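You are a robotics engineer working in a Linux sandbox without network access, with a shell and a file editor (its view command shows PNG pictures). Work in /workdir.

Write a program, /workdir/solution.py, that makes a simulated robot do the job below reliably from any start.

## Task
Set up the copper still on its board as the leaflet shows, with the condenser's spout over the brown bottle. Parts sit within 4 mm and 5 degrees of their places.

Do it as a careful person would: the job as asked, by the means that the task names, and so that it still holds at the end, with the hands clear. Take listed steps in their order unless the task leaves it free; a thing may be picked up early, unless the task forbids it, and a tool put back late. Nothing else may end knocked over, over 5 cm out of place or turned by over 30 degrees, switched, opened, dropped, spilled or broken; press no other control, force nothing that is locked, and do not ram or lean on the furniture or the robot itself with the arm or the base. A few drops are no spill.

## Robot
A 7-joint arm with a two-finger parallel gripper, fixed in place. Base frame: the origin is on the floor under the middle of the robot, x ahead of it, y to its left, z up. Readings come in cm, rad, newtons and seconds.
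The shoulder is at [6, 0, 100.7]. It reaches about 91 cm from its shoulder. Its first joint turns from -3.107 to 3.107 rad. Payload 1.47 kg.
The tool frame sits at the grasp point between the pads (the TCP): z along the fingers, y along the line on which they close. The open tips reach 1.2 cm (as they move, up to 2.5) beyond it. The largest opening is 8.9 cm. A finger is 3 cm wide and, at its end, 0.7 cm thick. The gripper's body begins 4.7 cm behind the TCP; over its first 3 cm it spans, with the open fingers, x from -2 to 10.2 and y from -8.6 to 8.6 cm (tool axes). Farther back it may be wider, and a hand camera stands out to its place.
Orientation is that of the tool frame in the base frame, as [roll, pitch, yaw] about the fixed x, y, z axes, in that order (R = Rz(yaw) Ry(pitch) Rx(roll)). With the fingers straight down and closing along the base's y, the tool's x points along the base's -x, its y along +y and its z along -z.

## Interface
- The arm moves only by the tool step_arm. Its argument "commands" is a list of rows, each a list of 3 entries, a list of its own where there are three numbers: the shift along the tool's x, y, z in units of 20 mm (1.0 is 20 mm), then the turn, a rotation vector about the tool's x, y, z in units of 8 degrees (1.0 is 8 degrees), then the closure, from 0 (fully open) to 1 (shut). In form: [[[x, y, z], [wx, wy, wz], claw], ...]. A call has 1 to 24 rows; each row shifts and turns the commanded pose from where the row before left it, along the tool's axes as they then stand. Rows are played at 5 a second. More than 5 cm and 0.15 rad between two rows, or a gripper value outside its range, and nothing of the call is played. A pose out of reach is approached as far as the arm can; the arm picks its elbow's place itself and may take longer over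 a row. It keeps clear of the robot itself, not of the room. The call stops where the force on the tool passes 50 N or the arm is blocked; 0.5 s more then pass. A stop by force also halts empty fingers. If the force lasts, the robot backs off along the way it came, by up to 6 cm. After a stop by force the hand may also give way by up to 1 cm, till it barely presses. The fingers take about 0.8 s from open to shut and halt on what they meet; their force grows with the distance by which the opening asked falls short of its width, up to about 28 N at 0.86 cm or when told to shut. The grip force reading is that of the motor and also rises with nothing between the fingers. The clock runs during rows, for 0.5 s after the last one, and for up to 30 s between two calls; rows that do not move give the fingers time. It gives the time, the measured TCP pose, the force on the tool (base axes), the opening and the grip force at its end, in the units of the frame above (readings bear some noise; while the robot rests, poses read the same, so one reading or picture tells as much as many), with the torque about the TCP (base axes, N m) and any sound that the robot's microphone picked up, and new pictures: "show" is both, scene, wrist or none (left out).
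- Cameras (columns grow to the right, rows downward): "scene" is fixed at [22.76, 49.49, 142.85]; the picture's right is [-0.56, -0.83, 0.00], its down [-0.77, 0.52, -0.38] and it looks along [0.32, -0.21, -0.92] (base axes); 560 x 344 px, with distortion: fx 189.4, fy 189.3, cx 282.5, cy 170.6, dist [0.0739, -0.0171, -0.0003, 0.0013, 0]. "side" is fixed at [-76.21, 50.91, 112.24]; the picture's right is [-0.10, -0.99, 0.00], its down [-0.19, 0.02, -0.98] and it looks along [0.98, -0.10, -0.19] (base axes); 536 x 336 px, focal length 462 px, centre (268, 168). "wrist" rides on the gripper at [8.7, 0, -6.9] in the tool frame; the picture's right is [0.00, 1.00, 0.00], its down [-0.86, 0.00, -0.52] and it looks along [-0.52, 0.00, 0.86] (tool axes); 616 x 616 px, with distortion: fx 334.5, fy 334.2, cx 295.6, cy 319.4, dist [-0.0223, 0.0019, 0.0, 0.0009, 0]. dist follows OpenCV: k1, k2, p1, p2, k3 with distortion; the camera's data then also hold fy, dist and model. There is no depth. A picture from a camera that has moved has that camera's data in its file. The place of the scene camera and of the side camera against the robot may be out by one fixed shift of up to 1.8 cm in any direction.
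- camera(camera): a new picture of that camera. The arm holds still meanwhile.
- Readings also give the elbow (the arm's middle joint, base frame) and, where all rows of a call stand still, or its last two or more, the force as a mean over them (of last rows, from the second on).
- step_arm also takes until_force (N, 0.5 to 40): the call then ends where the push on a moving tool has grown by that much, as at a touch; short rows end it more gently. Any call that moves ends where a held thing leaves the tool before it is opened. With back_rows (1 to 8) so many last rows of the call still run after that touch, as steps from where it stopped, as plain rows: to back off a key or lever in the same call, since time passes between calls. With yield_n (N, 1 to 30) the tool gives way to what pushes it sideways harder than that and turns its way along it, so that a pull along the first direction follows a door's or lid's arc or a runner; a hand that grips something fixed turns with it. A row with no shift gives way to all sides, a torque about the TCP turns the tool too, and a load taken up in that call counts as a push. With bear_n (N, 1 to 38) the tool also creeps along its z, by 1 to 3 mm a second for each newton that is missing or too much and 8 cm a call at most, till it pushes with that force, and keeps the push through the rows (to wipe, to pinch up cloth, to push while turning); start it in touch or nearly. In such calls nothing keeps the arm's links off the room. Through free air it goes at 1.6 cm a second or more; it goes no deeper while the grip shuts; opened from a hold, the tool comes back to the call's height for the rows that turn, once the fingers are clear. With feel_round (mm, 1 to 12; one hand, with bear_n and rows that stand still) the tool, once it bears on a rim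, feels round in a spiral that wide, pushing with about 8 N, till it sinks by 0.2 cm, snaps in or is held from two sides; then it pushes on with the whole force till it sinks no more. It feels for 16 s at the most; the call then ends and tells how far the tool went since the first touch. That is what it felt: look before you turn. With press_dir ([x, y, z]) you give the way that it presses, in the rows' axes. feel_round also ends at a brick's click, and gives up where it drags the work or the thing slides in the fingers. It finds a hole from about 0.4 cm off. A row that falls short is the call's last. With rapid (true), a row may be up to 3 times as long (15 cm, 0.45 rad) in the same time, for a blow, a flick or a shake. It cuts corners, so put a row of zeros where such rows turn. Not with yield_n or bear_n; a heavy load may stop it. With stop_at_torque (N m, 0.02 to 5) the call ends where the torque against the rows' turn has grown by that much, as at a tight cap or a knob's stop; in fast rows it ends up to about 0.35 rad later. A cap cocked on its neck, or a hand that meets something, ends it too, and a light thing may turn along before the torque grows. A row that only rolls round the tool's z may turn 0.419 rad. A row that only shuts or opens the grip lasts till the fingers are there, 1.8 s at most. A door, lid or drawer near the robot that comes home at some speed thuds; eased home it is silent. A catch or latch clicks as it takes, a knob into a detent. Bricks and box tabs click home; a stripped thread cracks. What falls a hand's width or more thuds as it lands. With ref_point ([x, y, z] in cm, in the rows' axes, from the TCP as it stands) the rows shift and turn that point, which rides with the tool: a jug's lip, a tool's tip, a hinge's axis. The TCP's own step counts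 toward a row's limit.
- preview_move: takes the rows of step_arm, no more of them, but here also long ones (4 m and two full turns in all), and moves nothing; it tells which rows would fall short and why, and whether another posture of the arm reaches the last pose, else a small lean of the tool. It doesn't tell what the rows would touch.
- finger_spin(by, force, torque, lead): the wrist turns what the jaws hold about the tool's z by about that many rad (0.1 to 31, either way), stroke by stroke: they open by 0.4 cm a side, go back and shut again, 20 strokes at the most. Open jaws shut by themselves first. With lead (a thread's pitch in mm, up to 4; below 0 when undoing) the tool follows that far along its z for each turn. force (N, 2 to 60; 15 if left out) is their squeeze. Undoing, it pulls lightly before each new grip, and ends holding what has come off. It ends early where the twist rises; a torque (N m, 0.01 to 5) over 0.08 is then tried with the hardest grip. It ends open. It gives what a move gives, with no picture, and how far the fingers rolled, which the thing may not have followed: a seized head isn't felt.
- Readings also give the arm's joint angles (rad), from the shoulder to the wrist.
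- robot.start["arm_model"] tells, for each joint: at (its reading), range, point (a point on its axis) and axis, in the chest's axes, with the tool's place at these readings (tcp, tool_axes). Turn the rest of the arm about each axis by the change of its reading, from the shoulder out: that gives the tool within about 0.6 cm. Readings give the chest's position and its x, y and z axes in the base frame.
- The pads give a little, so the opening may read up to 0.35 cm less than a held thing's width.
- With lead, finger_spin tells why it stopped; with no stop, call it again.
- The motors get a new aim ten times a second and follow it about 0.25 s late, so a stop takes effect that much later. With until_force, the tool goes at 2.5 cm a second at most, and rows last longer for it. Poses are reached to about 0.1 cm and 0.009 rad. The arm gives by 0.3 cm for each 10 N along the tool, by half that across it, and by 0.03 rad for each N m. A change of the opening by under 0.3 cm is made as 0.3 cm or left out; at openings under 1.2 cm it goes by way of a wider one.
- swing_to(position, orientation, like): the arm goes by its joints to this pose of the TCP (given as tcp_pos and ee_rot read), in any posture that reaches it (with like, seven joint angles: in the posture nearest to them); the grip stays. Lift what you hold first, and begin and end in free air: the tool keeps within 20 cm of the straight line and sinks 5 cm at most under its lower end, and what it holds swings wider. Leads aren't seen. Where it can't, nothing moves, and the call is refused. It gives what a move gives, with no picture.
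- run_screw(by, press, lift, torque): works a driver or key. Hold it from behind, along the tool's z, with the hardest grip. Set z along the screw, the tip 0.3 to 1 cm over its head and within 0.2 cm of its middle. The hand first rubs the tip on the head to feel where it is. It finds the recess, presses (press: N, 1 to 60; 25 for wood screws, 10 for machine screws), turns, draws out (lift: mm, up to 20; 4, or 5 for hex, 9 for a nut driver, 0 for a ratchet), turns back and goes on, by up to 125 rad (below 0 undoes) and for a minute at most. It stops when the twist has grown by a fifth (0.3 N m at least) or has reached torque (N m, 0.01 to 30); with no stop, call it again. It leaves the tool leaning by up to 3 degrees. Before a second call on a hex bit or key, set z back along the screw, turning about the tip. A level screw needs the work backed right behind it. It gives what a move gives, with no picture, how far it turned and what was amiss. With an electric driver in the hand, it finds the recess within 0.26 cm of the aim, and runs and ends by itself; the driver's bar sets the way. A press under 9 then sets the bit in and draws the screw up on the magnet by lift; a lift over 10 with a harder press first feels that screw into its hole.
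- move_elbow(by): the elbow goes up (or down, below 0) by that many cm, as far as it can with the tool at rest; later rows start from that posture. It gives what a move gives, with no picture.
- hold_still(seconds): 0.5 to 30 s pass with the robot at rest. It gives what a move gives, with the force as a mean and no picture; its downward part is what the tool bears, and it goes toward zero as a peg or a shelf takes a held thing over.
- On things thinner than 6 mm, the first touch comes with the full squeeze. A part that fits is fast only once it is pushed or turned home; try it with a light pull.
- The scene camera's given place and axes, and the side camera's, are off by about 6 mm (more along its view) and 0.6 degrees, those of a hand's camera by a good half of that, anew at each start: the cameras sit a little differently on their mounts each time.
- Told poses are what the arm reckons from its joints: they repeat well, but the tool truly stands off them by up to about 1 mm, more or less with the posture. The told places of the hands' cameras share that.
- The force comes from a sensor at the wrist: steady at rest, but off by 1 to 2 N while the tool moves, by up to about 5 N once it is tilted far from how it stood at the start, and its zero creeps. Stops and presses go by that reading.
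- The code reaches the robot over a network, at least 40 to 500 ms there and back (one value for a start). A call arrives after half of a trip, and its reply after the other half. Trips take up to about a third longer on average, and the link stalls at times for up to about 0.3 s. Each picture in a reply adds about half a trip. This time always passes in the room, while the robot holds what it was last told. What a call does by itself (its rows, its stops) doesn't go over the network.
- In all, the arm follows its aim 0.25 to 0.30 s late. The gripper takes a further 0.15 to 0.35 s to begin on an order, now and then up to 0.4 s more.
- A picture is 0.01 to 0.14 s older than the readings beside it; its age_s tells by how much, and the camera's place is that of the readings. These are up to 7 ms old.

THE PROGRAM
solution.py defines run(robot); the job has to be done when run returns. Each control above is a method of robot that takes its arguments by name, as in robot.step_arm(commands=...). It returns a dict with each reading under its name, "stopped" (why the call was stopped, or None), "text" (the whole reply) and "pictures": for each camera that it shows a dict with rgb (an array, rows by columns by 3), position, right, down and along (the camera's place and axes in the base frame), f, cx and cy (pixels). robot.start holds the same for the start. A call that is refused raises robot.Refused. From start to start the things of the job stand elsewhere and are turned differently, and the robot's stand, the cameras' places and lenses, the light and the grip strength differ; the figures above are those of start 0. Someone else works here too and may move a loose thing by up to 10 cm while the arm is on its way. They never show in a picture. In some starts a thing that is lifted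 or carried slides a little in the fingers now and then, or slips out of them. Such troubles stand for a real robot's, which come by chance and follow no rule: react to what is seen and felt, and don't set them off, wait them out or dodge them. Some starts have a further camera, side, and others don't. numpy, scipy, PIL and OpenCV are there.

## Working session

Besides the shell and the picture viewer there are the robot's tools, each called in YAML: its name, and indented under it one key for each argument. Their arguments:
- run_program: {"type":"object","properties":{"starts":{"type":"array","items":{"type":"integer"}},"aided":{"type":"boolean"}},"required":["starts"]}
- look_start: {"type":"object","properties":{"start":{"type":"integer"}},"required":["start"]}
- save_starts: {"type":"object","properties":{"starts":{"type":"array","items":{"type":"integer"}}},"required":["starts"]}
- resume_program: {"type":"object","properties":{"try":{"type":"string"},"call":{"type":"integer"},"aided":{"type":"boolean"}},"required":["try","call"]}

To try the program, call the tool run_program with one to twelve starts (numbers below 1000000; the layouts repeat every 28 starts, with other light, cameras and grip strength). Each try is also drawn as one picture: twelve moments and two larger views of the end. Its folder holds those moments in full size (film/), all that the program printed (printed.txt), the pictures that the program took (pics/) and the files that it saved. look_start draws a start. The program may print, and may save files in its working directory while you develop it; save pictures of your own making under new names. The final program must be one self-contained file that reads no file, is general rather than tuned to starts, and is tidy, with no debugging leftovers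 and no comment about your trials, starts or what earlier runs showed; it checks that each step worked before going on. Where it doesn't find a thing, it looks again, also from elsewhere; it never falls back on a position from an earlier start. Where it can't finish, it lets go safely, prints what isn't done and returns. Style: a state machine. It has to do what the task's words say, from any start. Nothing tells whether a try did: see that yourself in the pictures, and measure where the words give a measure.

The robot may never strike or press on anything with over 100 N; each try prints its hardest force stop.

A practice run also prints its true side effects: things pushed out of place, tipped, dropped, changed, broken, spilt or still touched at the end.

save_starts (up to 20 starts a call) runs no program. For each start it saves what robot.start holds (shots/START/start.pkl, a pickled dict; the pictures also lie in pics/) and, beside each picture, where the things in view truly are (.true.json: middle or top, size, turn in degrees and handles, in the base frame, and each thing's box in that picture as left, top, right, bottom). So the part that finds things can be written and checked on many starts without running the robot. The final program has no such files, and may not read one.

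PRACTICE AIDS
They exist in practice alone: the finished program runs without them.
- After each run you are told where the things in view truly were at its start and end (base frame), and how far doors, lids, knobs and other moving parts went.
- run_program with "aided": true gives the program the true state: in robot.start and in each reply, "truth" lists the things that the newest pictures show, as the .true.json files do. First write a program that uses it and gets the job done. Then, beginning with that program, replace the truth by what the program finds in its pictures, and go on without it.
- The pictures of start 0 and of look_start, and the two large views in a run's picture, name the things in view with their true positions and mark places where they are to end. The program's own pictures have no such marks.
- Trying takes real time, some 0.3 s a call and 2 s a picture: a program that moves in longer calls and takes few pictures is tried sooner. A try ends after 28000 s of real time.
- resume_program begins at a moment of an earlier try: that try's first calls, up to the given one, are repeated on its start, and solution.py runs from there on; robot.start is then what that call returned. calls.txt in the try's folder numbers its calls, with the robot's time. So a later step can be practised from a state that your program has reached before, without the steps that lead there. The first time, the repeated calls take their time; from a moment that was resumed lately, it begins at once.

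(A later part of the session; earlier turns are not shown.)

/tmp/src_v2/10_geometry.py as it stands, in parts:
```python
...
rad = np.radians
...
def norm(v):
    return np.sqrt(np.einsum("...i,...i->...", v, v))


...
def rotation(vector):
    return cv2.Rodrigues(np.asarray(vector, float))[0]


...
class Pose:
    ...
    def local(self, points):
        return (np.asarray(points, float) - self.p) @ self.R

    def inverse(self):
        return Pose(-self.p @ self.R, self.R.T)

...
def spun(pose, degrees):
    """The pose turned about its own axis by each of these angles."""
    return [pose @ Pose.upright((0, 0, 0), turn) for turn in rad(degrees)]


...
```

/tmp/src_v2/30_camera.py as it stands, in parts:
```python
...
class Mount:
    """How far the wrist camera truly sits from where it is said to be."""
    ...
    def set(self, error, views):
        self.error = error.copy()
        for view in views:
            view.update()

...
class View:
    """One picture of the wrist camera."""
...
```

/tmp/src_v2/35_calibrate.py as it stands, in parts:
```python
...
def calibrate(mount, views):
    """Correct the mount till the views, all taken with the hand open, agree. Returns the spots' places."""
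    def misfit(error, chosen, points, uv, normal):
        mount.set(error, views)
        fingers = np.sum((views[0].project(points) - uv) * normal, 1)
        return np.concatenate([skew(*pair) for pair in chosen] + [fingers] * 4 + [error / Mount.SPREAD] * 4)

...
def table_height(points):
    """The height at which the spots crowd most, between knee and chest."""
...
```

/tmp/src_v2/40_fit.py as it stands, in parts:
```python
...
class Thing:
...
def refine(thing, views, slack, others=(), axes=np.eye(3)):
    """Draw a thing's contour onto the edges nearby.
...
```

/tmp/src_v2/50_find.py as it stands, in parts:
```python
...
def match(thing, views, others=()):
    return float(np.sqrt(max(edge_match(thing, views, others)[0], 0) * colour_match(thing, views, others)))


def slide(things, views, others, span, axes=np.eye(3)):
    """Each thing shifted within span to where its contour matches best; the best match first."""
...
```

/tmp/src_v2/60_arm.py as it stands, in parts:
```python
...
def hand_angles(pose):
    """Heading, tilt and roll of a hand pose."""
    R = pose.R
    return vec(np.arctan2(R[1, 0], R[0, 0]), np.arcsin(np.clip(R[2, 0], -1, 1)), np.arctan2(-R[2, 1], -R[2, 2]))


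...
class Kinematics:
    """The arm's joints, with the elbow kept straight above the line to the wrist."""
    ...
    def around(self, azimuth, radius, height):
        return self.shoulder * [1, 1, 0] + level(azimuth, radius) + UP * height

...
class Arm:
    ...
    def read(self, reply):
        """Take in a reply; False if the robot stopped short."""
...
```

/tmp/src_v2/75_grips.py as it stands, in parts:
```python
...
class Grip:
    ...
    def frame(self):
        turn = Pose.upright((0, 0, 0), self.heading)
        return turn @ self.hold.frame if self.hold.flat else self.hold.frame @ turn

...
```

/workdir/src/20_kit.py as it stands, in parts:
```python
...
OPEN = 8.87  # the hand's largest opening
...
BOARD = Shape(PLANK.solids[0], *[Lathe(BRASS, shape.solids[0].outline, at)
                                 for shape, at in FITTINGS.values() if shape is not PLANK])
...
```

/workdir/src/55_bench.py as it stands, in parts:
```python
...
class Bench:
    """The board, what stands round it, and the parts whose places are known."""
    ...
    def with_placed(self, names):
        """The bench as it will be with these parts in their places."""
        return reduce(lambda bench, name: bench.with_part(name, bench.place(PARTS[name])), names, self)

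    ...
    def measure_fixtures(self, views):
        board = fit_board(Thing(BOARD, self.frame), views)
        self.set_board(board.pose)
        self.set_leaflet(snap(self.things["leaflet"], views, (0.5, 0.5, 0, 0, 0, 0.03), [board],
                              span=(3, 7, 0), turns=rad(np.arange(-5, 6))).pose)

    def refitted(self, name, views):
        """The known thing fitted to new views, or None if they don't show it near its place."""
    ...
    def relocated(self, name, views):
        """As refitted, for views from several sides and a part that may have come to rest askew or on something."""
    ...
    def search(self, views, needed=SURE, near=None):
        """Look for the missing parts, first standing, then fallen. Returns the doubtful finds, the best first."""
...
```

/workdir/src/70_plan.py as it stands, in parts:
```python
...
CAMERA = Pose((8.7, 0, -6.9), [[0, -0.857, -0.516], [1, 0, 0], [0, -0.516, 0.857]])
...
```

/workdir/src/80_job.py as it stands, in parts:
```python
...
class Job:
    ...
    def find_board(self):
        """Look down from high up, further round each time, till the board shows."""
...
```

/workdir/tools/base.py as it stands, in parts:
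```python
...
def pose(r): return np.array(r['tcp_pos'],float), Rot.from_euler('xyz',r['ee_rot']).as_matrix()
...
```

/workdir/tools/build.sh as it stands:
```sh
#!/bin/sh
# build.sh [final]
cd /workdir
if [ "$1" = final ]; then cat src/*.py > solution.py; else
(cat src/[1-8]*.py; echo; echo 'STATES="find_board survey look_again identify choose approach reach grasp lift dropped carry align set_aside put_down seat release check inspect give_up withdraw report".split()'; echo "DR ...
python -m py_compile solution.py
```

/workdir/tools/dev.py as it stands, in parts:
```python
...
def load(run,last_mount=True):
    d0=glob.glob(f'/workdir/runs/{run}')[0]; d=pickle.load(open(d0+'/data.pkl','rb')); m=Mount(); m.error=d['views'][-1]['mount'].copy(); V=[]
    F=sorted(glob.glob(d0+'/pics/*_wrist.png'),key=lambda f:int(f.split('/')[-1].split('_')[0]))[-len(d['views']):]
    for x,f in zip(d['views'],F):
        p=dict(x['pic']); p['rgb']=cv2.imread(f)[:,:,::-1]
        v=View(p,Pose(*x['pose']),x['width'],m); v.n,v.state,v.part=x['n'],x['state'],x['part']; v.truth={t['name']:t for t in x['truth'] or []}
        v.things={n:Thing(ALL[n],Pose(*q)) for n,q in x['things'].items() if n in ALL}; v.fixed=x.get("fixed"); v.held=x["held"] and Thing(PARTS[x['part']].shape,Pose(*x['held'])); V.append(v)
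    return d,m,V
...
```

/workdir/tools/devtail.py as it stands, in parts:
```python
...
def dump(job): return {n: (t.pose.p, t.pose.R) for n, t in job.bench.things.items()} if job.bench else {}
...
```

```bash
cd /workdir; ls runs/038_start1112 runs/038_start1112/film; head -5 runs/038_start1112/calls.txt | cut -c1-250; grep -n -i -E "left the tool|thud|stopped" runs/038_start111[24]/calls.txt | head -20 | cut -c1-200; python - <<'E'
import cv2,glob,numpy as np
F=sorted(glob.glob('/workdir/runs/038_start1112/pics/*_wrist.png'),key=lambda f:int(f.split('/')[-1].split('_')[0]))
print(len(F),[f.split('/')[-1][:3] for f in F])
S=[f for f in F if 140<=int(f.split('/')[-1].split('_')[0])<=235]
ims=[]
for f in S[:30]:
    im=cv2.resize(cv2.imread(f),(250,250),interpolation=cv2.INTER_AREA); cv2.putText(im,f.split('/')[-1][:3],(3,16),0,0.55,(0,255,255),2); ims.append(im)
while len(ims)%6: ims.append(ims[0]*0)
cv2.imwrite('/workdir/view/a.jpg',np.vstack([np.hstack(ims[i:i+6]) for i in range(0,len(ims),6)]))
E
```

```text
runs/038_start1112:
calls.txt
film
film.png
pics
printed.txt
solution.py

runs/038_start1112/film:
00_0s.png
01_27s.png
02_79s.png
03_107s.png
04_138s.png
05_176s.png
06_218s.png
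07_285s.png
08_353s.png
09_439s.png
10_543s.png
11_658s.png
1 2.1 s step_arm
2 4.5 s swing_to
3 4.6 s camera
4 6.9 s swing_to
5 7.1 s camera
93 ['000', '003', '006', '008', '011', '015', '019', '022', '026', '029', '032', '035', '040', '044', '051', '055', '063', '067', '071', '074', '080', '083', '090', '094', '099', '102', '109', '113', '121', '125', '127', '130', '137', '139', '146', '149', '151', '155', '159', '165', '171', '174', '176', '179', '181', '184', '188', '194', '196', '204', '206', '210', '214', '221', '224', '232', '235', '239', '242', '250', '252', '260', '263', '267', '270', '275', '280', '287', '289', '291', '294', '297', '300', '303', '310', '312', '321', '323', '325', '328', '333', '335', '344', '347', '350', '353', '357', '364', '366', '374', '376', '379', '381']
```

View /workdir/view/a.jpg

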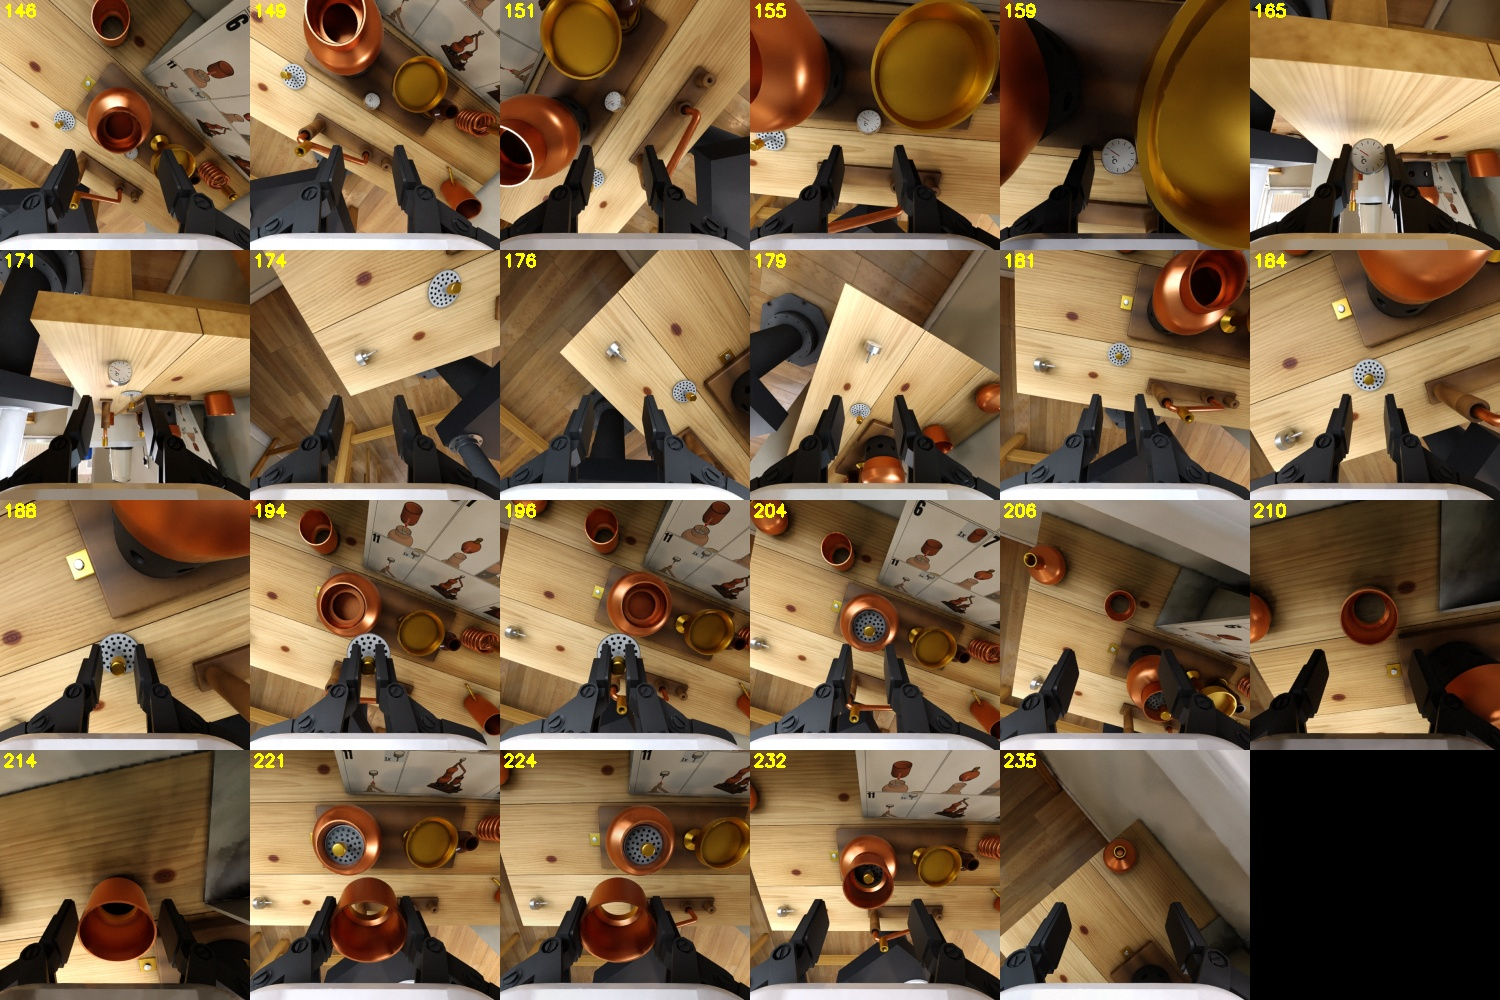

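```bash
cd /workdir; python - <<'E'
import cv2,glob,numpy as np
F=sorted(glob.glob('/workdir/runs/038_start1114/pics/*_wrist.png'),key=lambda f:int(f.split('/')[-1].split('_')[0]))
print(len(F))
S=[f for f in F if 85<=int(f.split('/')[-1].split('_')[0])]
ims=[]
for f in S[:24]:
    im=cv2.resize(cv2.imread(f),(250,250),interpolation=cv2.INTER_AREA); cv2.putText(im,f.split('/')[-1][:3],(3,16),0,0.55,(0,255,255),2); ims.append(im)
while len(ims)%6: ims.append(ims[0]*0)
cv2.imwrite('/workdir/view/a.jpg',np.vstack([np.hstack(ims[i:i+6]) for i in range(0,len(ims),6)]))
E
```

```text
188
```

View /workdir/view/a.jpg

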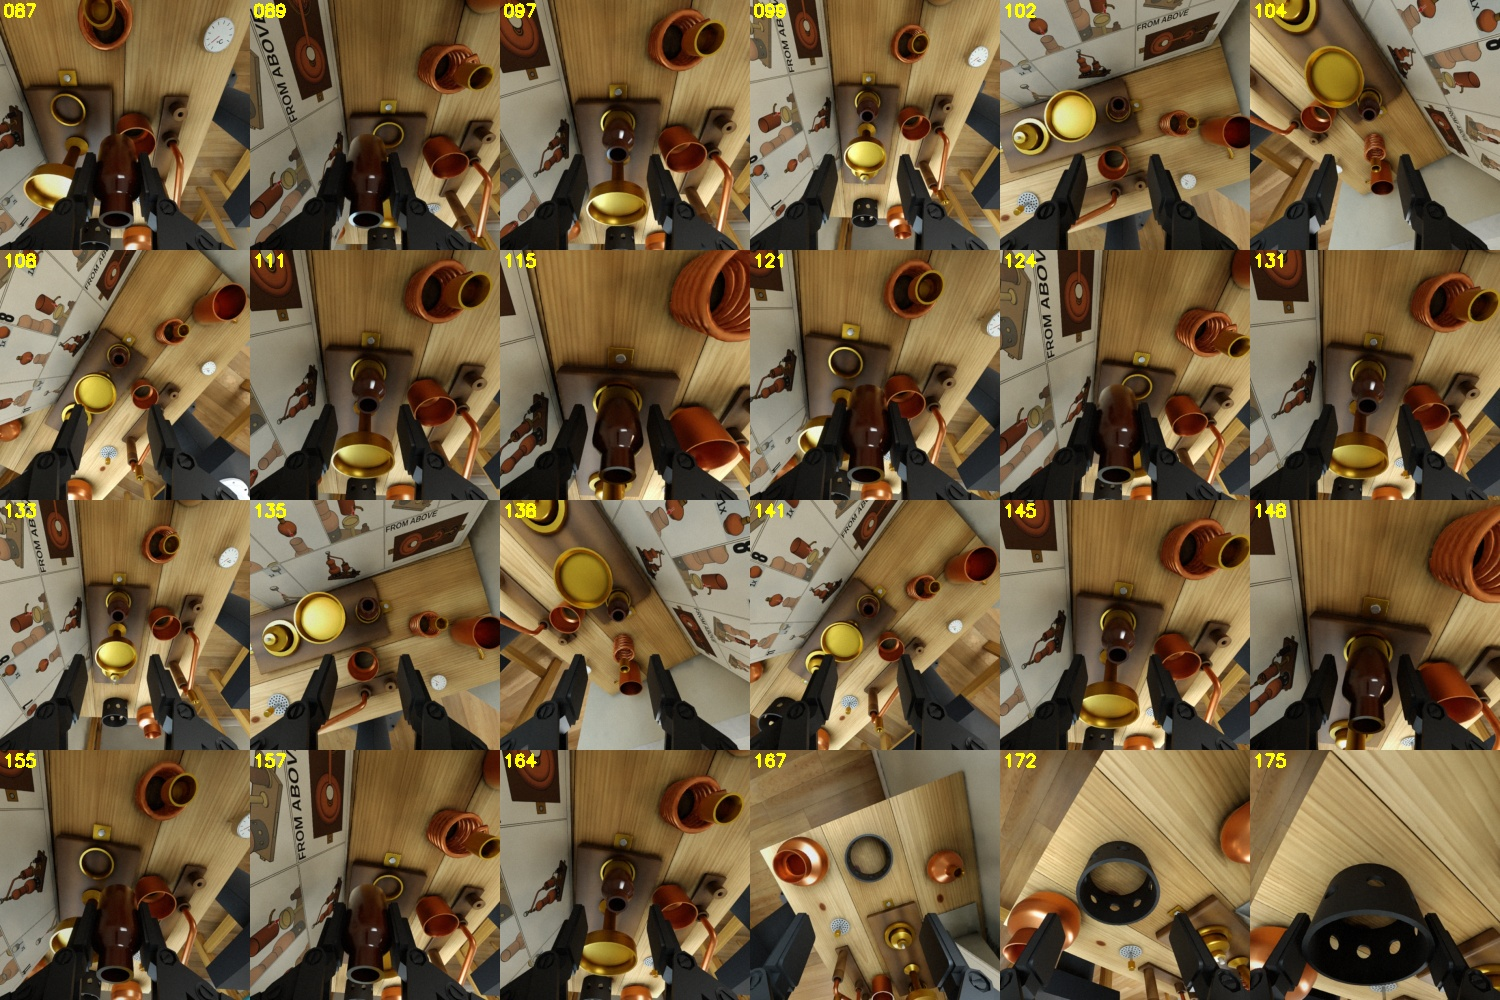

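```bash
cd /workdir; tools/build.sh && echo built
```

```text
built
```

run_program:
  starts: [1114]
  aided: true

```text
start 1114: the program ran to its end; ended at 595 s after 311 calls; force stops 0; side effects: none; picture: runs/039_start1114/film.png
truly, at the start (base frame, cm): spirit burner middle [49.6, -3.9, 75.1], turned 54.0 degrees; stove ring middle [57.8, 22.3, 75.8], turned -102.0 degrees; copper pot middle [45.2, 25.8, 76.9], turned 169.0 degrees; herb sieve middle [45.0, 8.3, 74.8], turned -30.0 degrees; herb column middle [48.9, -12.4, 75.6], turned -95.0 degrees; onion head middle [71.5, 15.2, 76.6], turned -85.0 degrees; receiver bottle middle [59.8, -33.6, 76.6], turned 69.0 degrees; condenser cup middle [46.3, -34.9, 76.3], turned -165.0 degrees; cooling coil middle [52.4, -25.9, 77.5], turned 17.0 degrees; swan neck pipe middle [42.8, -5.1, 79.7], turned -90.0 degrees; dial thermometer middle [41.3, -24.9, 74.8], turned -156.0 degrees
truly, at the end (base frame, cm): spirit burner middle [58.3, 2.1, 76.7], turned 84.0 degrees; stove ring middle [58.3, 2.0, 77.4], turned -102.0 degrees; copper pot middle [58.3, 2.0, 83.3], turned 169.0 degrees; herb sieve middle [58.3, 1.9, 86.8], turned -80.0 degrees; herb column middle [58.3, 2.0, 88.8], turned -95.0 degrees; onion head middle [58.3, 2.1, 94.0], turned -115.0 degrees; receiver bottle middle [58.4, -16.1, 78.2], turned 178.0 degrees; condenser cup middle [58.4, -11.5, 86.0], turned -88.0 degrees; cooling coil middle [58.3, -9.5, 87.6], turned 17.0 degrees; swan neck pipe middle [58.3, -3.7, 96.4], turned -90.0 degrees; dial thermometer middle [58.3, 0.6, 102.1], turned -156.0 degrees
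truly, parts that move: kettle lid turns from 0 (shut) to 82 (open) degrees: -0 at the start, -0 to -0 on the way, -0 at the end; kettle switch turns from 0 (shut) to 14 (open) degrees: 0 at the start, 0 to 0 on the way, 0 at the end
The still is set up.
```

```bash
cd /workdir; cat >> tools/dev.py <<'E'
def raw(run,like):
    "the views of a run without recorder; like: a recorded run of the same start"
    d,_,W=load(like); off=W[0].tool.inverse()@W[0].told; m=Mount(); V=[]
    for f in sorted(glob.glob(f'/workdir/runs/{run}/pics/*_wrist.png'),key=lambda f:int(f.split('/')[-1].split('_')[0]))[1:]:
        j=json.load(open(f[:-3]+'json')); p=dict(j); p['rgb']=cv2.imread(f)[:,:,::-1]
        u,_,vt=np.linalg.svd(np.array([p['right'],p['down'],p['along']],float).T)
        v=View(p,Pose(p['position'],u@vt)@off.inverse(),OPEN,m); v.n=int(f.split('/')[-1].split('_')[0]); v.state=v.part=''; V.append(v)
    return d,m,V
E
cat runs/038_start1114/pics/003_wrist.json; python tools/brief.py 039; cat > /tmp/e5.py <<'E'
exec(open('/workdir/tools/dev.py').read())
d,m0,W=load('039_start1114'); fr=W[-1].things['plank'].pose; print('good run',fr.p,np.degrees(fr.yaw),m0.error*[57.3,57.3,57.3,1,1,1],[(w.n,w.state) for w in W[:12]])
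d,m,V=raw('038_start1114','039_start1114'); print([v.n for v in V[:14]])
kin=Kinematics(d['start'])
h=table_height(calibrate(m,V[:3])); f=find_board(V[:3],h,kin.around(rad(25),45,0)); print(h,f.p,np.degrees(f.yaw),m.error*[57.3,57.3,57.3,1,1,1])
b=Bench(f); P=calibrate(m,V[:10]); b.measure_fixtures(V[:10]); print(table_height(P),b.frame.p,np.degrees(b.frame.yaw),m.error*[57.3,57.3,57.3,1,1,1])
E
python /tmp/e5.py
```

```text
== 039_start1114 calls 311 t 595 swings 14 The still is set up.
good run [58.23 -5.21 72.85] 0.10393335110530098 [-0.15  0.07 -0.15  0.3  -0.6   0.47] [(3, 'find_board'), (5, 'find_board'), (7, 'find_board'), (9, 'survey'), (11, 'survey'), (13, 'survey'), (16, 'survey'), (18, 'survey'), (20, 'survey'), (23, 'survey'), (26, 'approach'), (30, 'approach')]
[4, 6, 8, 12, 14, 17, 20, 23, 25, 29, 33, 38, 42, 51]
73.55328085916602 [57.73 -4.76 72.62] 0.8004668391687123 [ 0.05 -0.45 -0.94  0.4   0.24  0.95]
73.1720376086771 [58.23 -5.22 72.83] 0.0901198666247579 [-0.16  0.1  -0.17  0.29 -0.6   0.48]cat: runs/038_start1114/pics/003_wrist.json: No such file or directory
```

```bash
cd /workdir; grep -E " (align|seat|check) " runs/039_start1114/log.txt | cut -c1-200 | head -24; python - <<'E'
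import cv2,glob,numpy as np
F=sorted(glob.glob('/workdir/runs/038_start1114/pics/*_wrist.png'),key=lambda f:int(f.split('/')[-1].split('_')[0]))
S=[f for f in F if 176<=int(f.split('/')[-1].split('_')[0])]
ims=[]
for f in S[:24]:
    im=cv2.resize(cv2.imread(f),(250,250),interpolation=cv2.INTER_AREA); cv2.putText(im,f.split('/')[-1][:3],(3,16),0,0.55,(0,255,255),2); ims.append(im)
while len(ims)%6: ims.append(ims[0]*0)
cv2.imwrite('/workdir/view/a.jpg',np.vstack([np.hstack(ims[i:i+6]) for i in range(0,len(ims),6)]))
E
```

```text
  42    85s carry     cpu  0.6 -> align 
  42    85s align     cpu  0.3 -> seat burner lean 0 err [-0.05 -0.02 -0.07] tilt 1 yaw -54 | big ring lean 0 
  45    94s seat      cpu  0.3 -> release off [ 0.05 -0.02  0.01]
  47    97s release   cpu  0.0 -> check 
  48    97s check     cpu  0.1 -> choose burner lean 0 err [-0.01  0.01 -0.15] tilt 0 yaw -54 at [0.07 7.32 1.6 ]
  66   129s carry     cpu  0.6 -> align 
  66   129s align     cpu  0.3 -> seat bottle lean 0 err [-0.06  0.06 -0.11] tilt 0 yaw -68 | small ring lean 0 
  69   138s seat      cpu  0.3 -> release off [ 0.03 -0.    0.04]
  71   141s release   cpu  0.0 -> check 
  72   141s check     cpu  0.1 -> choose bottle lean 0 err [-0.02  0.04 -0.15] tilt 0 yaw -68 at [  0.13 -10.85   1.6 ]
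  87   168s carry     cpu  0.4 -> align 
  87   168s align     cpu  0.3 -> seat stove lean 0 err [-0.01  0.04 -0.09] tilt 1 yaw 102 | big ring lean 0 
  91   179s seat      cpu  0.3 -> release off [ 0.04 -0.01  0.03]
  93   182s release   cpu  0.0 -> check 
  94   182s check     cpu  0.1 -> choose stove lean 0 err [-0.04  0.03 -0.15] tilt 0 yaw 102 at [0.04 7.24 1.6 ]
 111   210s carry     cpu  0.5 -> align 
 111   210s align     cpu  0.6 -> seat pot lean 0 err [ 0.01  0.02 -0.12] tilt 0 yaw -169 | stove lean 0 err [-0.04  0.06 -0.15] tilt 0 yaw 102
 114   220s seat      cpu  0.2 -> release off [ 0.08 -0.02 -0.01]
 116   224s release   cpu  0.0 -> check 
 117   224s check     cpu  0.2 -> choose pot lean 0 err [ 0.01  0.02 -0.15] tilt 0 yaw -169 at [0.09 7.33 6.4 ]
 133   250s carry     cpu  0.8 -> align 
 133   250s align     cpu  0.5 -> seat sieve lean 0 err [-0.01  0.09 -0.15] tilt 1 yaw 30 | pot lean 0 err [-0.08  0.03 -0.15] tilt 0 yaw -169
 138   264s seat      cpu  0.3 -> release off [ 0.06 -0.01 -0.04]
 140   268s release   cpu  0.0 -> check 
```

View /workdir/view/a.jpg

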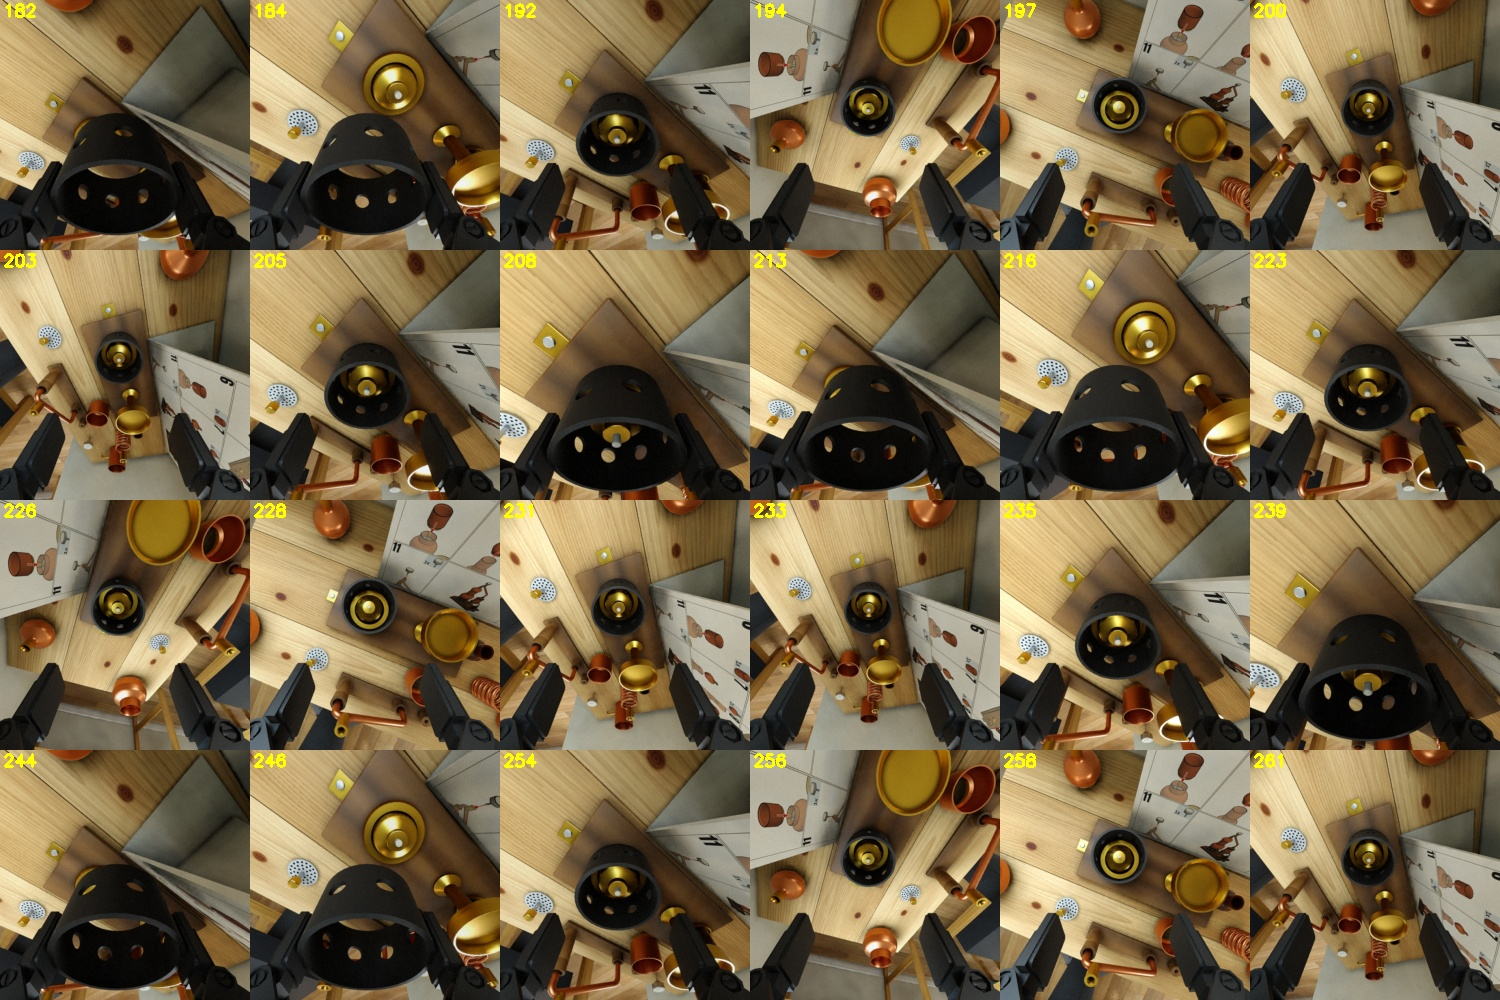

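```bash
cd /workdir; cat > /tmp/e6.py <<'E'
exec(open('/workdir/tools/dev.py').read())
d,m,V=raw('038_start1114','039_start1114'); by={v.n:v for v in V}
kin=Kinematics(d['start'])
h=table_height(calibrate(m,V[:3])); f=find_board(V[:3],h,kin.around(rad(25),45,0))
b=Bench(f); P=calibrate(m,V[:10]); b.measure_fixtures(V[:10]); m.set(m.error,V); b.search(V[3:10])
pickle.dump((m.error,{n:(t.pose.p,t.pose.R) for n,t in b.things.items()}),open('/tmp/b1114.pkl','wb'))
print({n:b.frame.local(t.pose.p).round(1).tolist() for n,t in b.things.items()})
b=b.with_placed(['burner'])
def sh(tag,t): print('   ',tag,t and (b.frame.local(t.pose.p),round(np.degrees(t.pose.lean),1)))
for name,base,peeks,groups in (('bottle','small ring',[(87,89),(121,124),(155,157)],[(97,99,102,104),(131,133,135,138),(164,)]),('stove','big ring',[(182,184),(213,216),(244,246)],[(192,194,197,200),(223,226,228,231),(254,256,258,261)])):
    b=b.with_placed([name])
    for g in groups:
        vs=[by[n] for n in g]; print(name,g); sh('refit',b.refitted(name,vs[:1])); len(g)>1 and sh('reloc',b.relocated(name,vs))
E
python /tmp/e6.py; sed -n 60,200p runs/038_start1114/calls.txt | awk '{printf "%s:%s%s ", $1,$2,substr($4,1,2)}'
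```

```text
{'plank': [0.0, 0.0, 0.0], 'big ring': [0.0, 7.4, 1.6], 'stand': [-0.0, -4.2, 1.6], 'small ring': [-0.0, -10.9, 1.6], 'leaflet': [7.1, -12.9, -0.2], 'foot': [7.1, -12.9, -0.2], 'sieve': [-13.3, 13.7, 0.0], 'column': [-9.4, -7.1, 0.0], 'burner': [-8.8, 1.5, 0.0], 'stove': [-0.5, 27.7, 0.0], 'pot': [-13.1, 31.1, 0.0], 'head': [13.3, 20.4, 0.0], 'coil': [-5.9, -20.6, 0.0], 'pipe': [-15.5, 6.1, 0.8], 'rack': [-15.5, 6.1, 0.8], 'bottle': [1.5, -28.3, 0.0], 'cup': [-10.1, -29.1, 0.0], 'thermometer': [-17.1, -19.6, 0.0]}
bottle (97, 99, 102, 104)
    refit (array([ -0.12, -10.98,   1.6 ]), np.float64(0.0))
    reloc (array([ -0.11, -10.99,   1.6 ]), np.float64(0.0))
bottle (131, 133, 135, 138)
    refit (array([ -0.08, -10.99,   1.6 ]), np.float64(0.0))
    reloc (array([ -0.05, -11.01,   1.6 ]), np.float64(0.0))
bottle (164,)
    refit (array([ -0.07, -10.96,   1.6 ]), np.float64(0.0))
stove (192, 194, 197, 200)
    refit (array([0.07, 7.29, 1.6 ]), np.float64(0.0))
    reloc (array([0.07, 7.3 , 1.6 ]), np.float64(0.0))
stove (223, 226, 228, 231)
    refit (array([0.01, 7.26, 1.6 ]), np.float64(0.0))
    reloc (array([0.01, 7.28, 1.6 ]), np.float64(0.0))
stove (254, 256, 258, 261)
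    refit (array([0.02, 7.28, 1.6 ]), np.float64(0.0))
    reloc (array([0.02, 7.32, 1.6 ]), np.float64(0.0))
60:135.7st 61:139.9st 62:140.2ca 63:141.9st 64:143.4st 65:144.8st 66:148.3st 67:150.0sw 68:153.0st 69:153.3ca 70:155.7st 71:155.9ca 72:158.6st 73:160.0st 74:166.0st 75:167.6st 76:169.7st 77:169.9ca 78:172.5st 79:172.7ca 80:176.9st 81:177.1ca 82:181.0st 83:181.2ca 84:185.1sw 85:189.3st 86:189.5ca 87:192.5st 88:193.9st 89:194.2ca 90:196.0st 91:200.0st 92:200.2ca 93:202.0st 94:203.4st 95:205.4st 96:207.4st 97:209.1st 98:209.3ca 99:211.5st 100:211.8ca 101:214.4st 102:215.9st 103:221.7st 104:223.3st 105:225.4st 106:225.6ca 107:228.1st 108:228.3ca 109:232.3st 110:232.6ca 111:236.4st 112:236.7ca 113:240.3sw 114:244.5st 115:244.8ca 116:247.8st 117:249.3st 118:249.5ca 119:251.3st 120:255.4st 121:255.6ca 122:257.3st 123:258.7st 124:260.8st 125:262.8st 126:264.6st 127:264.9ca 128:267.2st 129:267.4ca 130:270.1st 131:271.5st 132:276.8st 133:278.2st 134:280.4st 135:280.6ca 136:283.2st 137:288.7st 138:288.9ca 139:291.0sw 140:293.2st 141:294.6st 142:294.9ca 143:296.7st 144:300.9st 145:301.1ca 146:302.5st 147:303.9st 148:305.3st 149:308.1st 150:309.7st 151:310.0ca 152:312.2st 153:312.6ca 154:315.0st 155:316.4st 156:317.8st 157:323.2st 158:324.7st 159:326.7st 160:327.0ca 161:331.8st 162:332.1ca 163:334.1sw 164:337.9st 165:338.1ca 166:339.9sw 167:342.8st 168:343.0ca 169:346.8st 170:347.0ca 171:349.9st 172:350.1ca 173:351.9st 174:356.2st 175:356.4ca 176:357.8st 177:359.4st 178:361.4st 179:363.4st 180:363.7ca 181:366.1st 182:366.4ca 183:368.9st 184:370.3st 185:371.7st 186:377.1st 187:378.3st 188:380.5st 189:380.7ca 190:385.6st 191:385.9ca 192:390.1st 193:390.4ca 194:392.5sw 195:395.4st 196:395.6ca 197:399.3st 198:399.5ca 199:402.3st 200:402.6ca 
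```

```bash
cd /workdir; sed -n 1,59p runs/038_start1114/calls.txt | awk '{printf "%s:%s ", $1,substr($4,1,2)}'; echo; cat > /tmp/e7.py <<'E'
exec(open('/workdir/tools/dev.py').read())
d,m0,W=load('039_start1114')
for w in W[10:32]:
    if w.state in('reach','check'): print('good',w.n,w.state,w.part,w.tool.p,np.degrees(hand_angles(w.tool)).round())
d,m,V=raw('038_start1114','039_start1114')
for v in V[:62]:
    if v.tool.p[2]<86.5: print(v.n,v.tool.p,np.degrees(hand_angles(v.tool)).round())
for v,w in zip(V[:11],W): print(v.n,v.tool.p,w.tool.p)
E
python /tmp/e7.py
```

```text
1:st 2:sw 3:ca 4:sw 5:ca 6:sw 7:ca 8:st 9:ca 10:st 11:ca 12:st 13:ca 14:sw 15:st 16:ca 17:st 18:ca 19:st 20:ca 21:sw 22:st 23:ca 24:sw 25:st 26:ca 27:sw 28:st 29:st 30:ca 31:st 32:st 33:ca 34:st 35:st 36:st 37:st 38:st 39:st 40:ca 41:st 42:ca 43:st 44:st 45:st 46:st 47:st 48:ca 49:st 50:ca 51:st 52:ca 53:sw 54:st 55:ca 56:st 57:ca 58:st 59:ca 
good 33 reach burner [49.48 -3.79 76.11] [10.  0.  0.]
good 48 check burner [58.3   2.11 83.75] [40. -0. -0.]
good 57 reach bottle [ 59.52 -33.4   77.86] [-40.  10.  -0.]
good 72 check bottle [ 57.83 -17.27  85.43] [70. 10. -0.]
good 81 reach stove [57.73 22.39 76.72] [40. -0.  0.]
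good 94 check stove [58.25  2.05 84.39] [40.  0.  0.]
good 103 reach pot [45.14 25.77 81.2 ] [20. 10.  0.]
38 [49.59 -3.73 82.53] [10. -0.  0.]
42 [49.56 -3.77 76.46] [10. -0. -0.]
51 [59.53 -0.41 84.77] [40.  0. -0.]
54 [55.58  4.14 84.87] [40. -0.  0.]
61 [58.35  2.18 84.07] [40.  1.  0.]
75 [ 59.87 -33.26  84.04] [40.  0.  0.]
79 [ 59.93 -33.37  77.97] [40. -0. -0.]
87 [ 51.19 -14.8   86.48] [-90.  -0.   0.]
97 [ 58.17 -16.41  85.63] [-90.  -0.  -0.]
111 [ 58.16 -16.12  85.19] [-86.  -0.   0.]
115 [ 58.18 -16.25  79.17] [-86.   0.  -0.]
131 [ 58.18 -16.23  85.17] [-80.   0.   0.]
145 [ 58.19 -16.08  85.14] [-81.  -0.  -0.]
148 [ 58.21 -16.24  79.21] [-81.   0.   1.]
155 [ 55.13 -15.83  86.45] [-80.   0.  -0.]
164 [ 58.16 -16.36  85.57] [-80.   0.   0.]
172 [57.64 22.31 83.21] [40. -0.  0.]
175 [57.76 22.53 77.17] [40. -0.  0.]
182 [62.68  1.87 85.5 ] [40. -0.  0.]
184 [52.69  1.35 85.54] [40. -0.  0.]
192 [58.41  2.12 84.84] [40.  0.  0.]
205 [58.35  2.06 84.38] [46.  0. -0.]
208 [58.36  2.19 78.28] [46. -0. -0.]
213 [62.52  1.86 85.44] [40. -1. -0.]
216 [52.5   1.38 85.48] [40. -1. -0.]
223 [58.35  2.16 84.11] [40. -0. -0.]
4 [ 49.86  -3.88 117.67] [ 49.81  -3.84 117.67]
6 [ 46.01  18.56 117.7 ] [ 45.94  18.53 117.64]
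8 [ 31.29  36.06 117.67] [ 31.24  36.01 117.65]
12 [59.37 11.08 99.71] [ 59.55   8.67 101.73]
14 [46.36 21.73 99.8 ] [ 47.05  20.04 101.67]
17 [57.56 11.51 98.07] [ 57.62   9.18 100.09]
20 [55.17 -6.18 99.75] [ 54.42  -8.42 101.72]
23 [43.08 -3.9  99.66] [ 42.47  -5.57 101.62]
25 [ 52.26 -28.65  99.76] [ 50.62 -30.54 101.67]
29 [ 45.96 -19.73  98.1 ] [ 44.72 -21.41 100.03]
33 [46.62 -6.07 93.37] [46.61 -6.18 92.94]
```

```bash
cd /workdir; cat > /tmp/e8.py <<'E'
exec(open('/workdir/tools/dev.py').read())
for run in sorted(glob.glob('/workdir/runs/03[1-9]_start*')):
    if not os.path.exists(run+'/data.pkl'): continue
    d=pickle.load(open(run+'/data.pkl','rb'))
    if 'plank' not in d['things']: continue
    O=[]
    for x in d['views']:
        p=x['pic']; u,_,vt=np.linalg.svd(np.array([p['right'],p['down'],p['along']],float).T); o=Pose(*x['pose']).inverse()@Pose(p['position'],u@vt); O.append(np.r_[o.p,np.degrees(Rotation.from_matrix(o.R@CAMERA.R.T).as_rotvec())])
    O=np.array(O); med=np.median(O,0)
    print(run[-13:],'z %+.2f'%(d['things']['plank'][0][2]-73),'mount',d['views'][-1]['mount']*[57.3,57.3,57.3,1,1,1],'v0',O[0]-med,'max %.2f'%abs(O-med).max())
E
python /tmp/e8.py
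```

```text
031_start1013 z -0.07 mount [-0.01  0.01 -0.14  0.04  0.12  0.38] v0 [ 0.03 -0.06  0.01  0.01 -0.01 -0.08] max 0.38
031_start1014 z +0.05 mount [-0.36  0.33  0.27  0.17 -0.2   0.48] v0 [ 0.   -0.03  0.1   0.03  0.01 -0.1 ] max 0.47
031_start1015 z -0.07 mount [-0.15  0.01  0.08 -0.12 -0.16  0.77] v0 [-0.    0.03 -0.01 -0.03 -0.01  0.05] max 0.24
031_start1016 z -0.10 mount [-0.03  0.06 -0.1   0.18 -0.14  0.04] v0 [ 0.04 -0.01  0.01  0.04 -0.05 -0.01] max 0.18
031_start1017 z -0.08 mount [-0.   -0.11 -0.19 -0.15  0.3  -0.03] v0 [ 0.02 -0.01  0.03 -0.01 -0.03 -0.04] max 0.15
031_start1018 z -0.07 mount [-0.25 -0.01 -0.28  0.13 -0.11  0.25] v0 [ 0.   -0.05  0.   -0.05 -0.1  -0.15] max 0.18
031_start1019 z -0.10 mount [-0.04  0.41  0.21  0.01 -0.15  0.01] v0 [ 0.01 -0.01 -0.01  0.1  -0.09  0.07] max 0.19
031_start1020 z -0.06 mount [-0.11  0.17  0.36 -0.22 -0.12 -0.11] v0 [ 0.01 -0.02  0.02  0.06  0.01 -0.09] max 0.17
031_start1021 z -0.02 mount [-0.18  0.12  0.09 -0.16  0.03 -0.4 ] v0 [-0.   -0.04 -0.01 -0.03 -0.03 -0.1 ] max 0.21
031_start1022 z +0.01 mount [-0.09 -0.13  0.47 -0.23  0.19  0.32] v0 [-0.01 -0.04  0.02 -0.07  0.02 -0.07] max 0.14
031_start1023 z -0.15 mount [ 0.23  0.18  0.25 -0.14 -0.35  0.07] v0 [ 0.01  0.   -0.01 -0.04 -0.09 -0.11] max 0.56
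031_start1024 z -0.03 mount [ 0.22  0.06 -0.05 -0.16  0.23  0.39] v0 [ 0.02  0.   -0.01 -0.01  0.02  0.  ] max 0.14
033_start1014 z +0.03 mount [-0.4   0.33  0.28  0.18 -0.22  0.51] v0 [-0.01 -0.05  0.07  0.01  0.02 -0.17] max 0.28
034_start1014 z +0.05 mount [-0.38  0.32  0.28  0.18 -0.19  0.48] v0 [-0.01 -0.02  0.09  0.02  0.01 -0.1 ] max 0.18
034_start1025 z -0.12 mount [ 0.25 -0.19 -0.19 -0.15  0.12  0.36] v0 [ 0.01 -0.03 -0.   -0.07  0.01 -0.12] max 0.27
034_start1026 z -0.08 mount [-0.41  0.05  0.15  0.18 -0.15  0.83] v0 [-0.05  0.11 -0.02  0.37  0.13  0.35] max 0.45
034_start1027 z -0.09 mount [ 0.2  -0.25  0.27  0.04 -0.09  0.39] v0 [ 0.   -0.02  0.    0.06  0.04 -0.07] max 0.26
034_start1028 z -0.14 mount [-0.3  -0.13  0.04 -0.08 -0.46 -0.43] v0 [ 0.    0.   -0.06  0.03  0.06 -0.06] max 0.17
034_start1029 z +0.01 mount [-0.11  0.2  -0.33 -0.18 -0.17  0.12] v0 [-0.04 -0.01  0.    0.08 -0.22  0.12] max 0.22
035_start1030 z -0.13 mount [ 0.23  0.24 -0.13  0.26 -0.12 -0.15] v0 [-0.01 -0.04 -0.04 -0.02  0.    0.02] max 0.15
035_start1031 z -0.08 mount [-0.39 -0.11  0.02  0.4   0.08 -0.32] v0 [-0.   -0.    0.01  0.05 -0.01 -0.09] max 0.18
035_start1032 z -0.03 mount [-0.12 -0.02  0.16 -0.17  0.06 -0.26] v0 [-0.   -0.03  0.   -0.09  0.02 -0.09] max 0.38
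035_start1033 z -0.12 mount [-0.1  -0.1   0.01 -0.33 -0.02 -0.01] v0 [-0.03 -0.05 -0.04 -0.03  0.03 -0.07] max 0.40
035_start1034 z -0.10 mount [ 0.09  0.15  0.06 -0.02  0.03 -0.48] v0 [ 0.    0.06  0.    0.06 -0.03  0.01] max 0.25
035_start1035 z -0.03 mount [-0.27 -0.28 -0.32 -0.09 -0.1   0.57] v0 [-0.   -0.01 -0.02 -0.08 -0.02  0.  ] max 0.17
035_start1036 z -0.08 mount [-0.15  0.2   0.14  0.25 -0.36 -0.18] v0 [ 0.02 -0.02  0.01  0.   -0.05 -0.04] max 0.15
035_start1037 z -0.09 mount [-0.23  0.18  0.33 -0.24 -0.41 -0.12] v0 [-0.01  0.02 -0.    0.02 -0.03  0.14] max 0.18
036_start1037 z -0.07 mount [-0.27  0.21  0.34 -0.26 -0.45 -0.14] v0 [-0.06  0.05 -0.01  0.07  0.05  0.08] max 0.24
037_start1040 z -0.15 mount [-0.07 -0.14 -0.06  0.64 -0.23  0.12] v0 [ 0.02 -0.03 -0.02  0.02  0.01 -0.09] max 0.22
037_start1041 z -0.03 mount [-0.05  0.31  0.28 -0.02 -0.01 -0.41] v0 [ 0.04 -0.03  0.    0.02  0.03 -0.1 ] max 0.47
037_start1042 z -0.06 mount [ 0.04 -0.16 -0.04  0.1  -0.09  0.49] v0 [-0.   -0.08 -0.01 -0.04 -0.02 -0.1 ] max 0.17
037_start1043 z -0.02 mount [-0.04  0.25 -0.33  0.44 -0.03  0.45] v0 [ 0.03 -0.03  0.02 -0.02 -0.   -0.  ] max 0.20
037_start1044 z -0.02 mount [-0.2  -0.19  0.26 -0.34 -0.36 -0.22] v0 [-0.03  0.06 -0.    0.03 -0.01 -0.09] max 0.51
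037_start1045 z -0.06 mount [ 0.09  0.16 -0.65  0.1  -0.01  0.07] v0 [-0.   -0.    0.    0.    0.01 -0.02] max 0.16
037_start1046 z -0.05 mount [-0.03 -0.03  0.51  0.21  0.14 -0.77] v0 [ 0.04 -0.09  0.01 -0.05 -0.03 -0.13] max 0.20
037_start1047 z -0.11 mount [-0.09  0.44  0.31 -0.22 -0.01  0.2 ] v0 [ 0.02  0.01 -0.02  0.08  0.08 -0.05] max 0.21
037_start1048 z -0.04 mount [-0.32 -0.14  0.2   0.13 -0.    0.64] v0 [ 0.01 -0.01  0.01 -0.01  0.01 -0.02] max 0.47
037_start1049 z -0.03 mount [-0.04  0.12  0.02 -0.23  0.18 -0.09] v0 [ 0.04  0.03  0.02 -0.01  0.01  0.08] max 0.12
037_start1051 z -0.15 mount [ 0.04  0.42 -0.01 -0.02 -0.03  0.18] v0 [ 0.    0.05  0.    0.03 -0.06  0.05] max 0.22
039_start1114 z -0.15 mount [-0.15  0.07 -0.15  0.3  -0.6   0.47] v0 [-0.03 -0.02 -0.03  0.01  0.04 -0.03] max 0.12
```

```bash
cd /workdir; cat > /tmp/e9.py <<'E'
exec(open('/workdir/tools/dev.py').read())
d,m,V=raw('038_start1114','039_start1114'); V=V[:10]
kin=Kinematics(d['start']); rng=np.random.default_rng(int(sys.argv[1])); tools=[v.tool for v in V]
for k in range(5):
    m.set(np.zeros(6),V); off=Pose(rng.normal(size=3)*0.04,rotation(rng.normal(size=3)*0.001))
    for v,t in zip(V,tools): v.tool=t@off
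    h=table_height(calibrate(m,V[:3])); f=find_board(V[:3],h,kin.around(rad(25),45,0)); e1=m.error*[57.3,57.3,57.3,1,1,1]
    b=Bench(f); P=calibrate(m,V); 
    turned = [Thing(BOARD, pose) for pose in spun(f, np.arange(-7.5, 8, 1.5))]
    fits = [refine(board, V, (1, 1, 0.7, 0, 0, 0.04)) for board in slide(turned, V, (), (1.4, 1.4, 1.8))[:4]]
    print('first %.2f'%h,f.p,e1,'| then %.2f'%table_height(P),m.error*[57.3,57.3,57.3,1,1,1],['%.2f/%.3f'%(x.pose.p[2],match(x,V)) for x in fits],flush=True)
E
python /tmp/e9.py 1 & python /tmp/e9.py 2; wait
```

```text
first 73.53 [57.74 -4.78 72.58] [ 0.05 -0.47 -0.92  0.44  0.22  0.96] | then 73.15 [-0.16  0.04 -0.2   0.34 -0.61  0.5 ] ['72.82/0.513', '72.81/0.513', '72.82/0.512', '72.82/0.513']
first 73.54 [57.72 -4.92 72.7 ] [ 0.07 -0.26 -0.73  0.35  0.24  0.92] | then 73.19 [-0.13  0.12 -0.17  0.27 -0.58  0.47] ['72.86/0.513', '72.86/0.513', '72.86/0.513', '72.85/0.513']
first 73.73 [57.63 -5.33 73.49] [-0.02  0.44 -0.01  0.04  0.06  0.45] | then 73.12 [-0.13  0.06 -0.18  0.32 -0.58  0.5 ] ['72.81/0.513', '72.81/0.513', '72.81/0.513', '72.80/0.512']
first 73.60 [57.73 -4.93 72.78] [ 0.04 -0.25 -0.73  0.35  0.2   0.86] | then 73.14 [-0.14  0.05 -0.19  0.33 -0.59  0.5 ] ['72.82/0.513', '72.82/0.513', '72.82/0.511', '72.82/0.513']
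first 74.37 [58.47 -4.35 72.55] [ 0.03 -0.69 -1.46  0.29 -0.45  0.27] | then 73.16 [-0.11  0.11 -0.17  0.28 -0.56  0.48] ['72.85/0.513', '72.85/0.513', '72.85/0.513', '72.85/0.513']
first 73.78 [57.83 -4.91 72.9 ] [-0.   -0.44 -0.77  0.54  0.06  0.58] | then 73.16 [-0.16  0.15 -0.15  0.25 -0.6   0.5 ] ['72.82/0.513', '72.82/0.513', '72.82/0.513', '72.79/0.511']
first 74.03 [57.98 -5.07 73.39] [ 0.03 -0.09 -0.5   0.35 -0.08  0.09] | then 73.16 [-0.19  0.15 -0.15  0.25 -0.63  0.51] ['72.81/0.512', '72.81/0.512', '72.81/0.512', '72.80/0.512']
first 73.22 [58.04 -3.5  72.  ] [ 0.01 -1.94 -2.41  0.67 -0.02  0.86] | then 73.14 [-0.11  0.12 -0.16  0.28 -0.57  0.49] ['73.04/0.502', '73.14/0.489', '73.20/0.466', '73.24/0.465']
first 73.37 [57.73 -4.73 72.47] [ 0.04 -0.54 -0.99  0.46  0.24  1.05] | then 73.07 [-0.15  0.04 -0.19  0.34 -0.61  0.57] ['72.74/0.512', '72.74/0.512', '72.73/0.507', '72.73/0.512']
first 73.64 [57.94 -3.53 72.14] [-0.01 -1.83 -2.36  0.59  0.05  0.89] | then 73.13 [-0.    0.2  -0.11  0.2  -0.49  0.51] ['72.99/0.509', '73.05/0.502', '73.09/0.490', '73.09/0.501']
```

```bash
cd /workdir; cat > /tmp/e10.py <<'E'
exec(open('/workdir/tools/dev.py').read())
from multiprocessing import Pool
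src=open('/workdir/src/35_calibrate.py').read()
def variant(w):
    g=dict(globals()); exec(src if w is None else src.replace('[error / Mount.SPREAD] * 4','[error / Mount.SPREAD * %g] * 400'%(w/20)),g); return g['calibrate']
WS=[None,1,2,4,8]; CAL=[variant(w) for w in WS]
def one(run):
    if run=='raw': d,m,V=raw('038_start1114','039_start1114'); final=load('039_start1114')[1].error.copy(); n=3
    else:
        d,m,V=load(run); final=m.error.copy(); n=sum(v.state=='find_board' for v in V)
    V=V[:n]; rng=np.random.default_rng(1); tools=[v.tool for v in V]; out=[]
    target=d['things']['plank'][0]; m.set(final,V); ref=[v.pose.local(target) for v in V]
    for k in range(3):
        off=Pose(rng.normal(size=3)*0.04,rotation(rng.normal(size=3)*0.001))
        for v,t in zip(V,tools): v.tool=t@off
        row=[]
        for c in CAL:
            m.set(np.zeros(6),V); h=table_height(c(m,V)); row.append((max(norm(v.pose(r)-target) for v,r in zip(V,ref)),abs((h or 0)-73)))
        out.append(row)
    return np.array(out).max(0)
runs=['raw']+[os.path.basename(r) for r in sorted(glob.glob('/workdir/runs/03[1479]_start*')) if os.path.exists(r+'/data.pkl')]
with Pool(2) as P: R=np.array(P.map(one,runs,1))
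print(WS); print('raw',R[0].T); print('mean',R.mean(0).T); print('max',R.max(0).T)
E
time timeout 570 python /tmp/e10.py
```

```text
[None, 1, 2, 4, 8]
raw [[1.18 0.94 0.74 0.75 0.66]
 [1.37 0.46 0.47 0.84 1.04]]
mean [[0.28 0.27 0.26 0.28 0.35]
 [0.63 0.6  0.56 0.62 0.62]]
max [[1.25 1.13 0.79 0.76 0.86]
 [4.48 4.5  4.47 4.39 4.69]]
real	1m49.114s
user	3m32.190s
sys	0m3.551s
```

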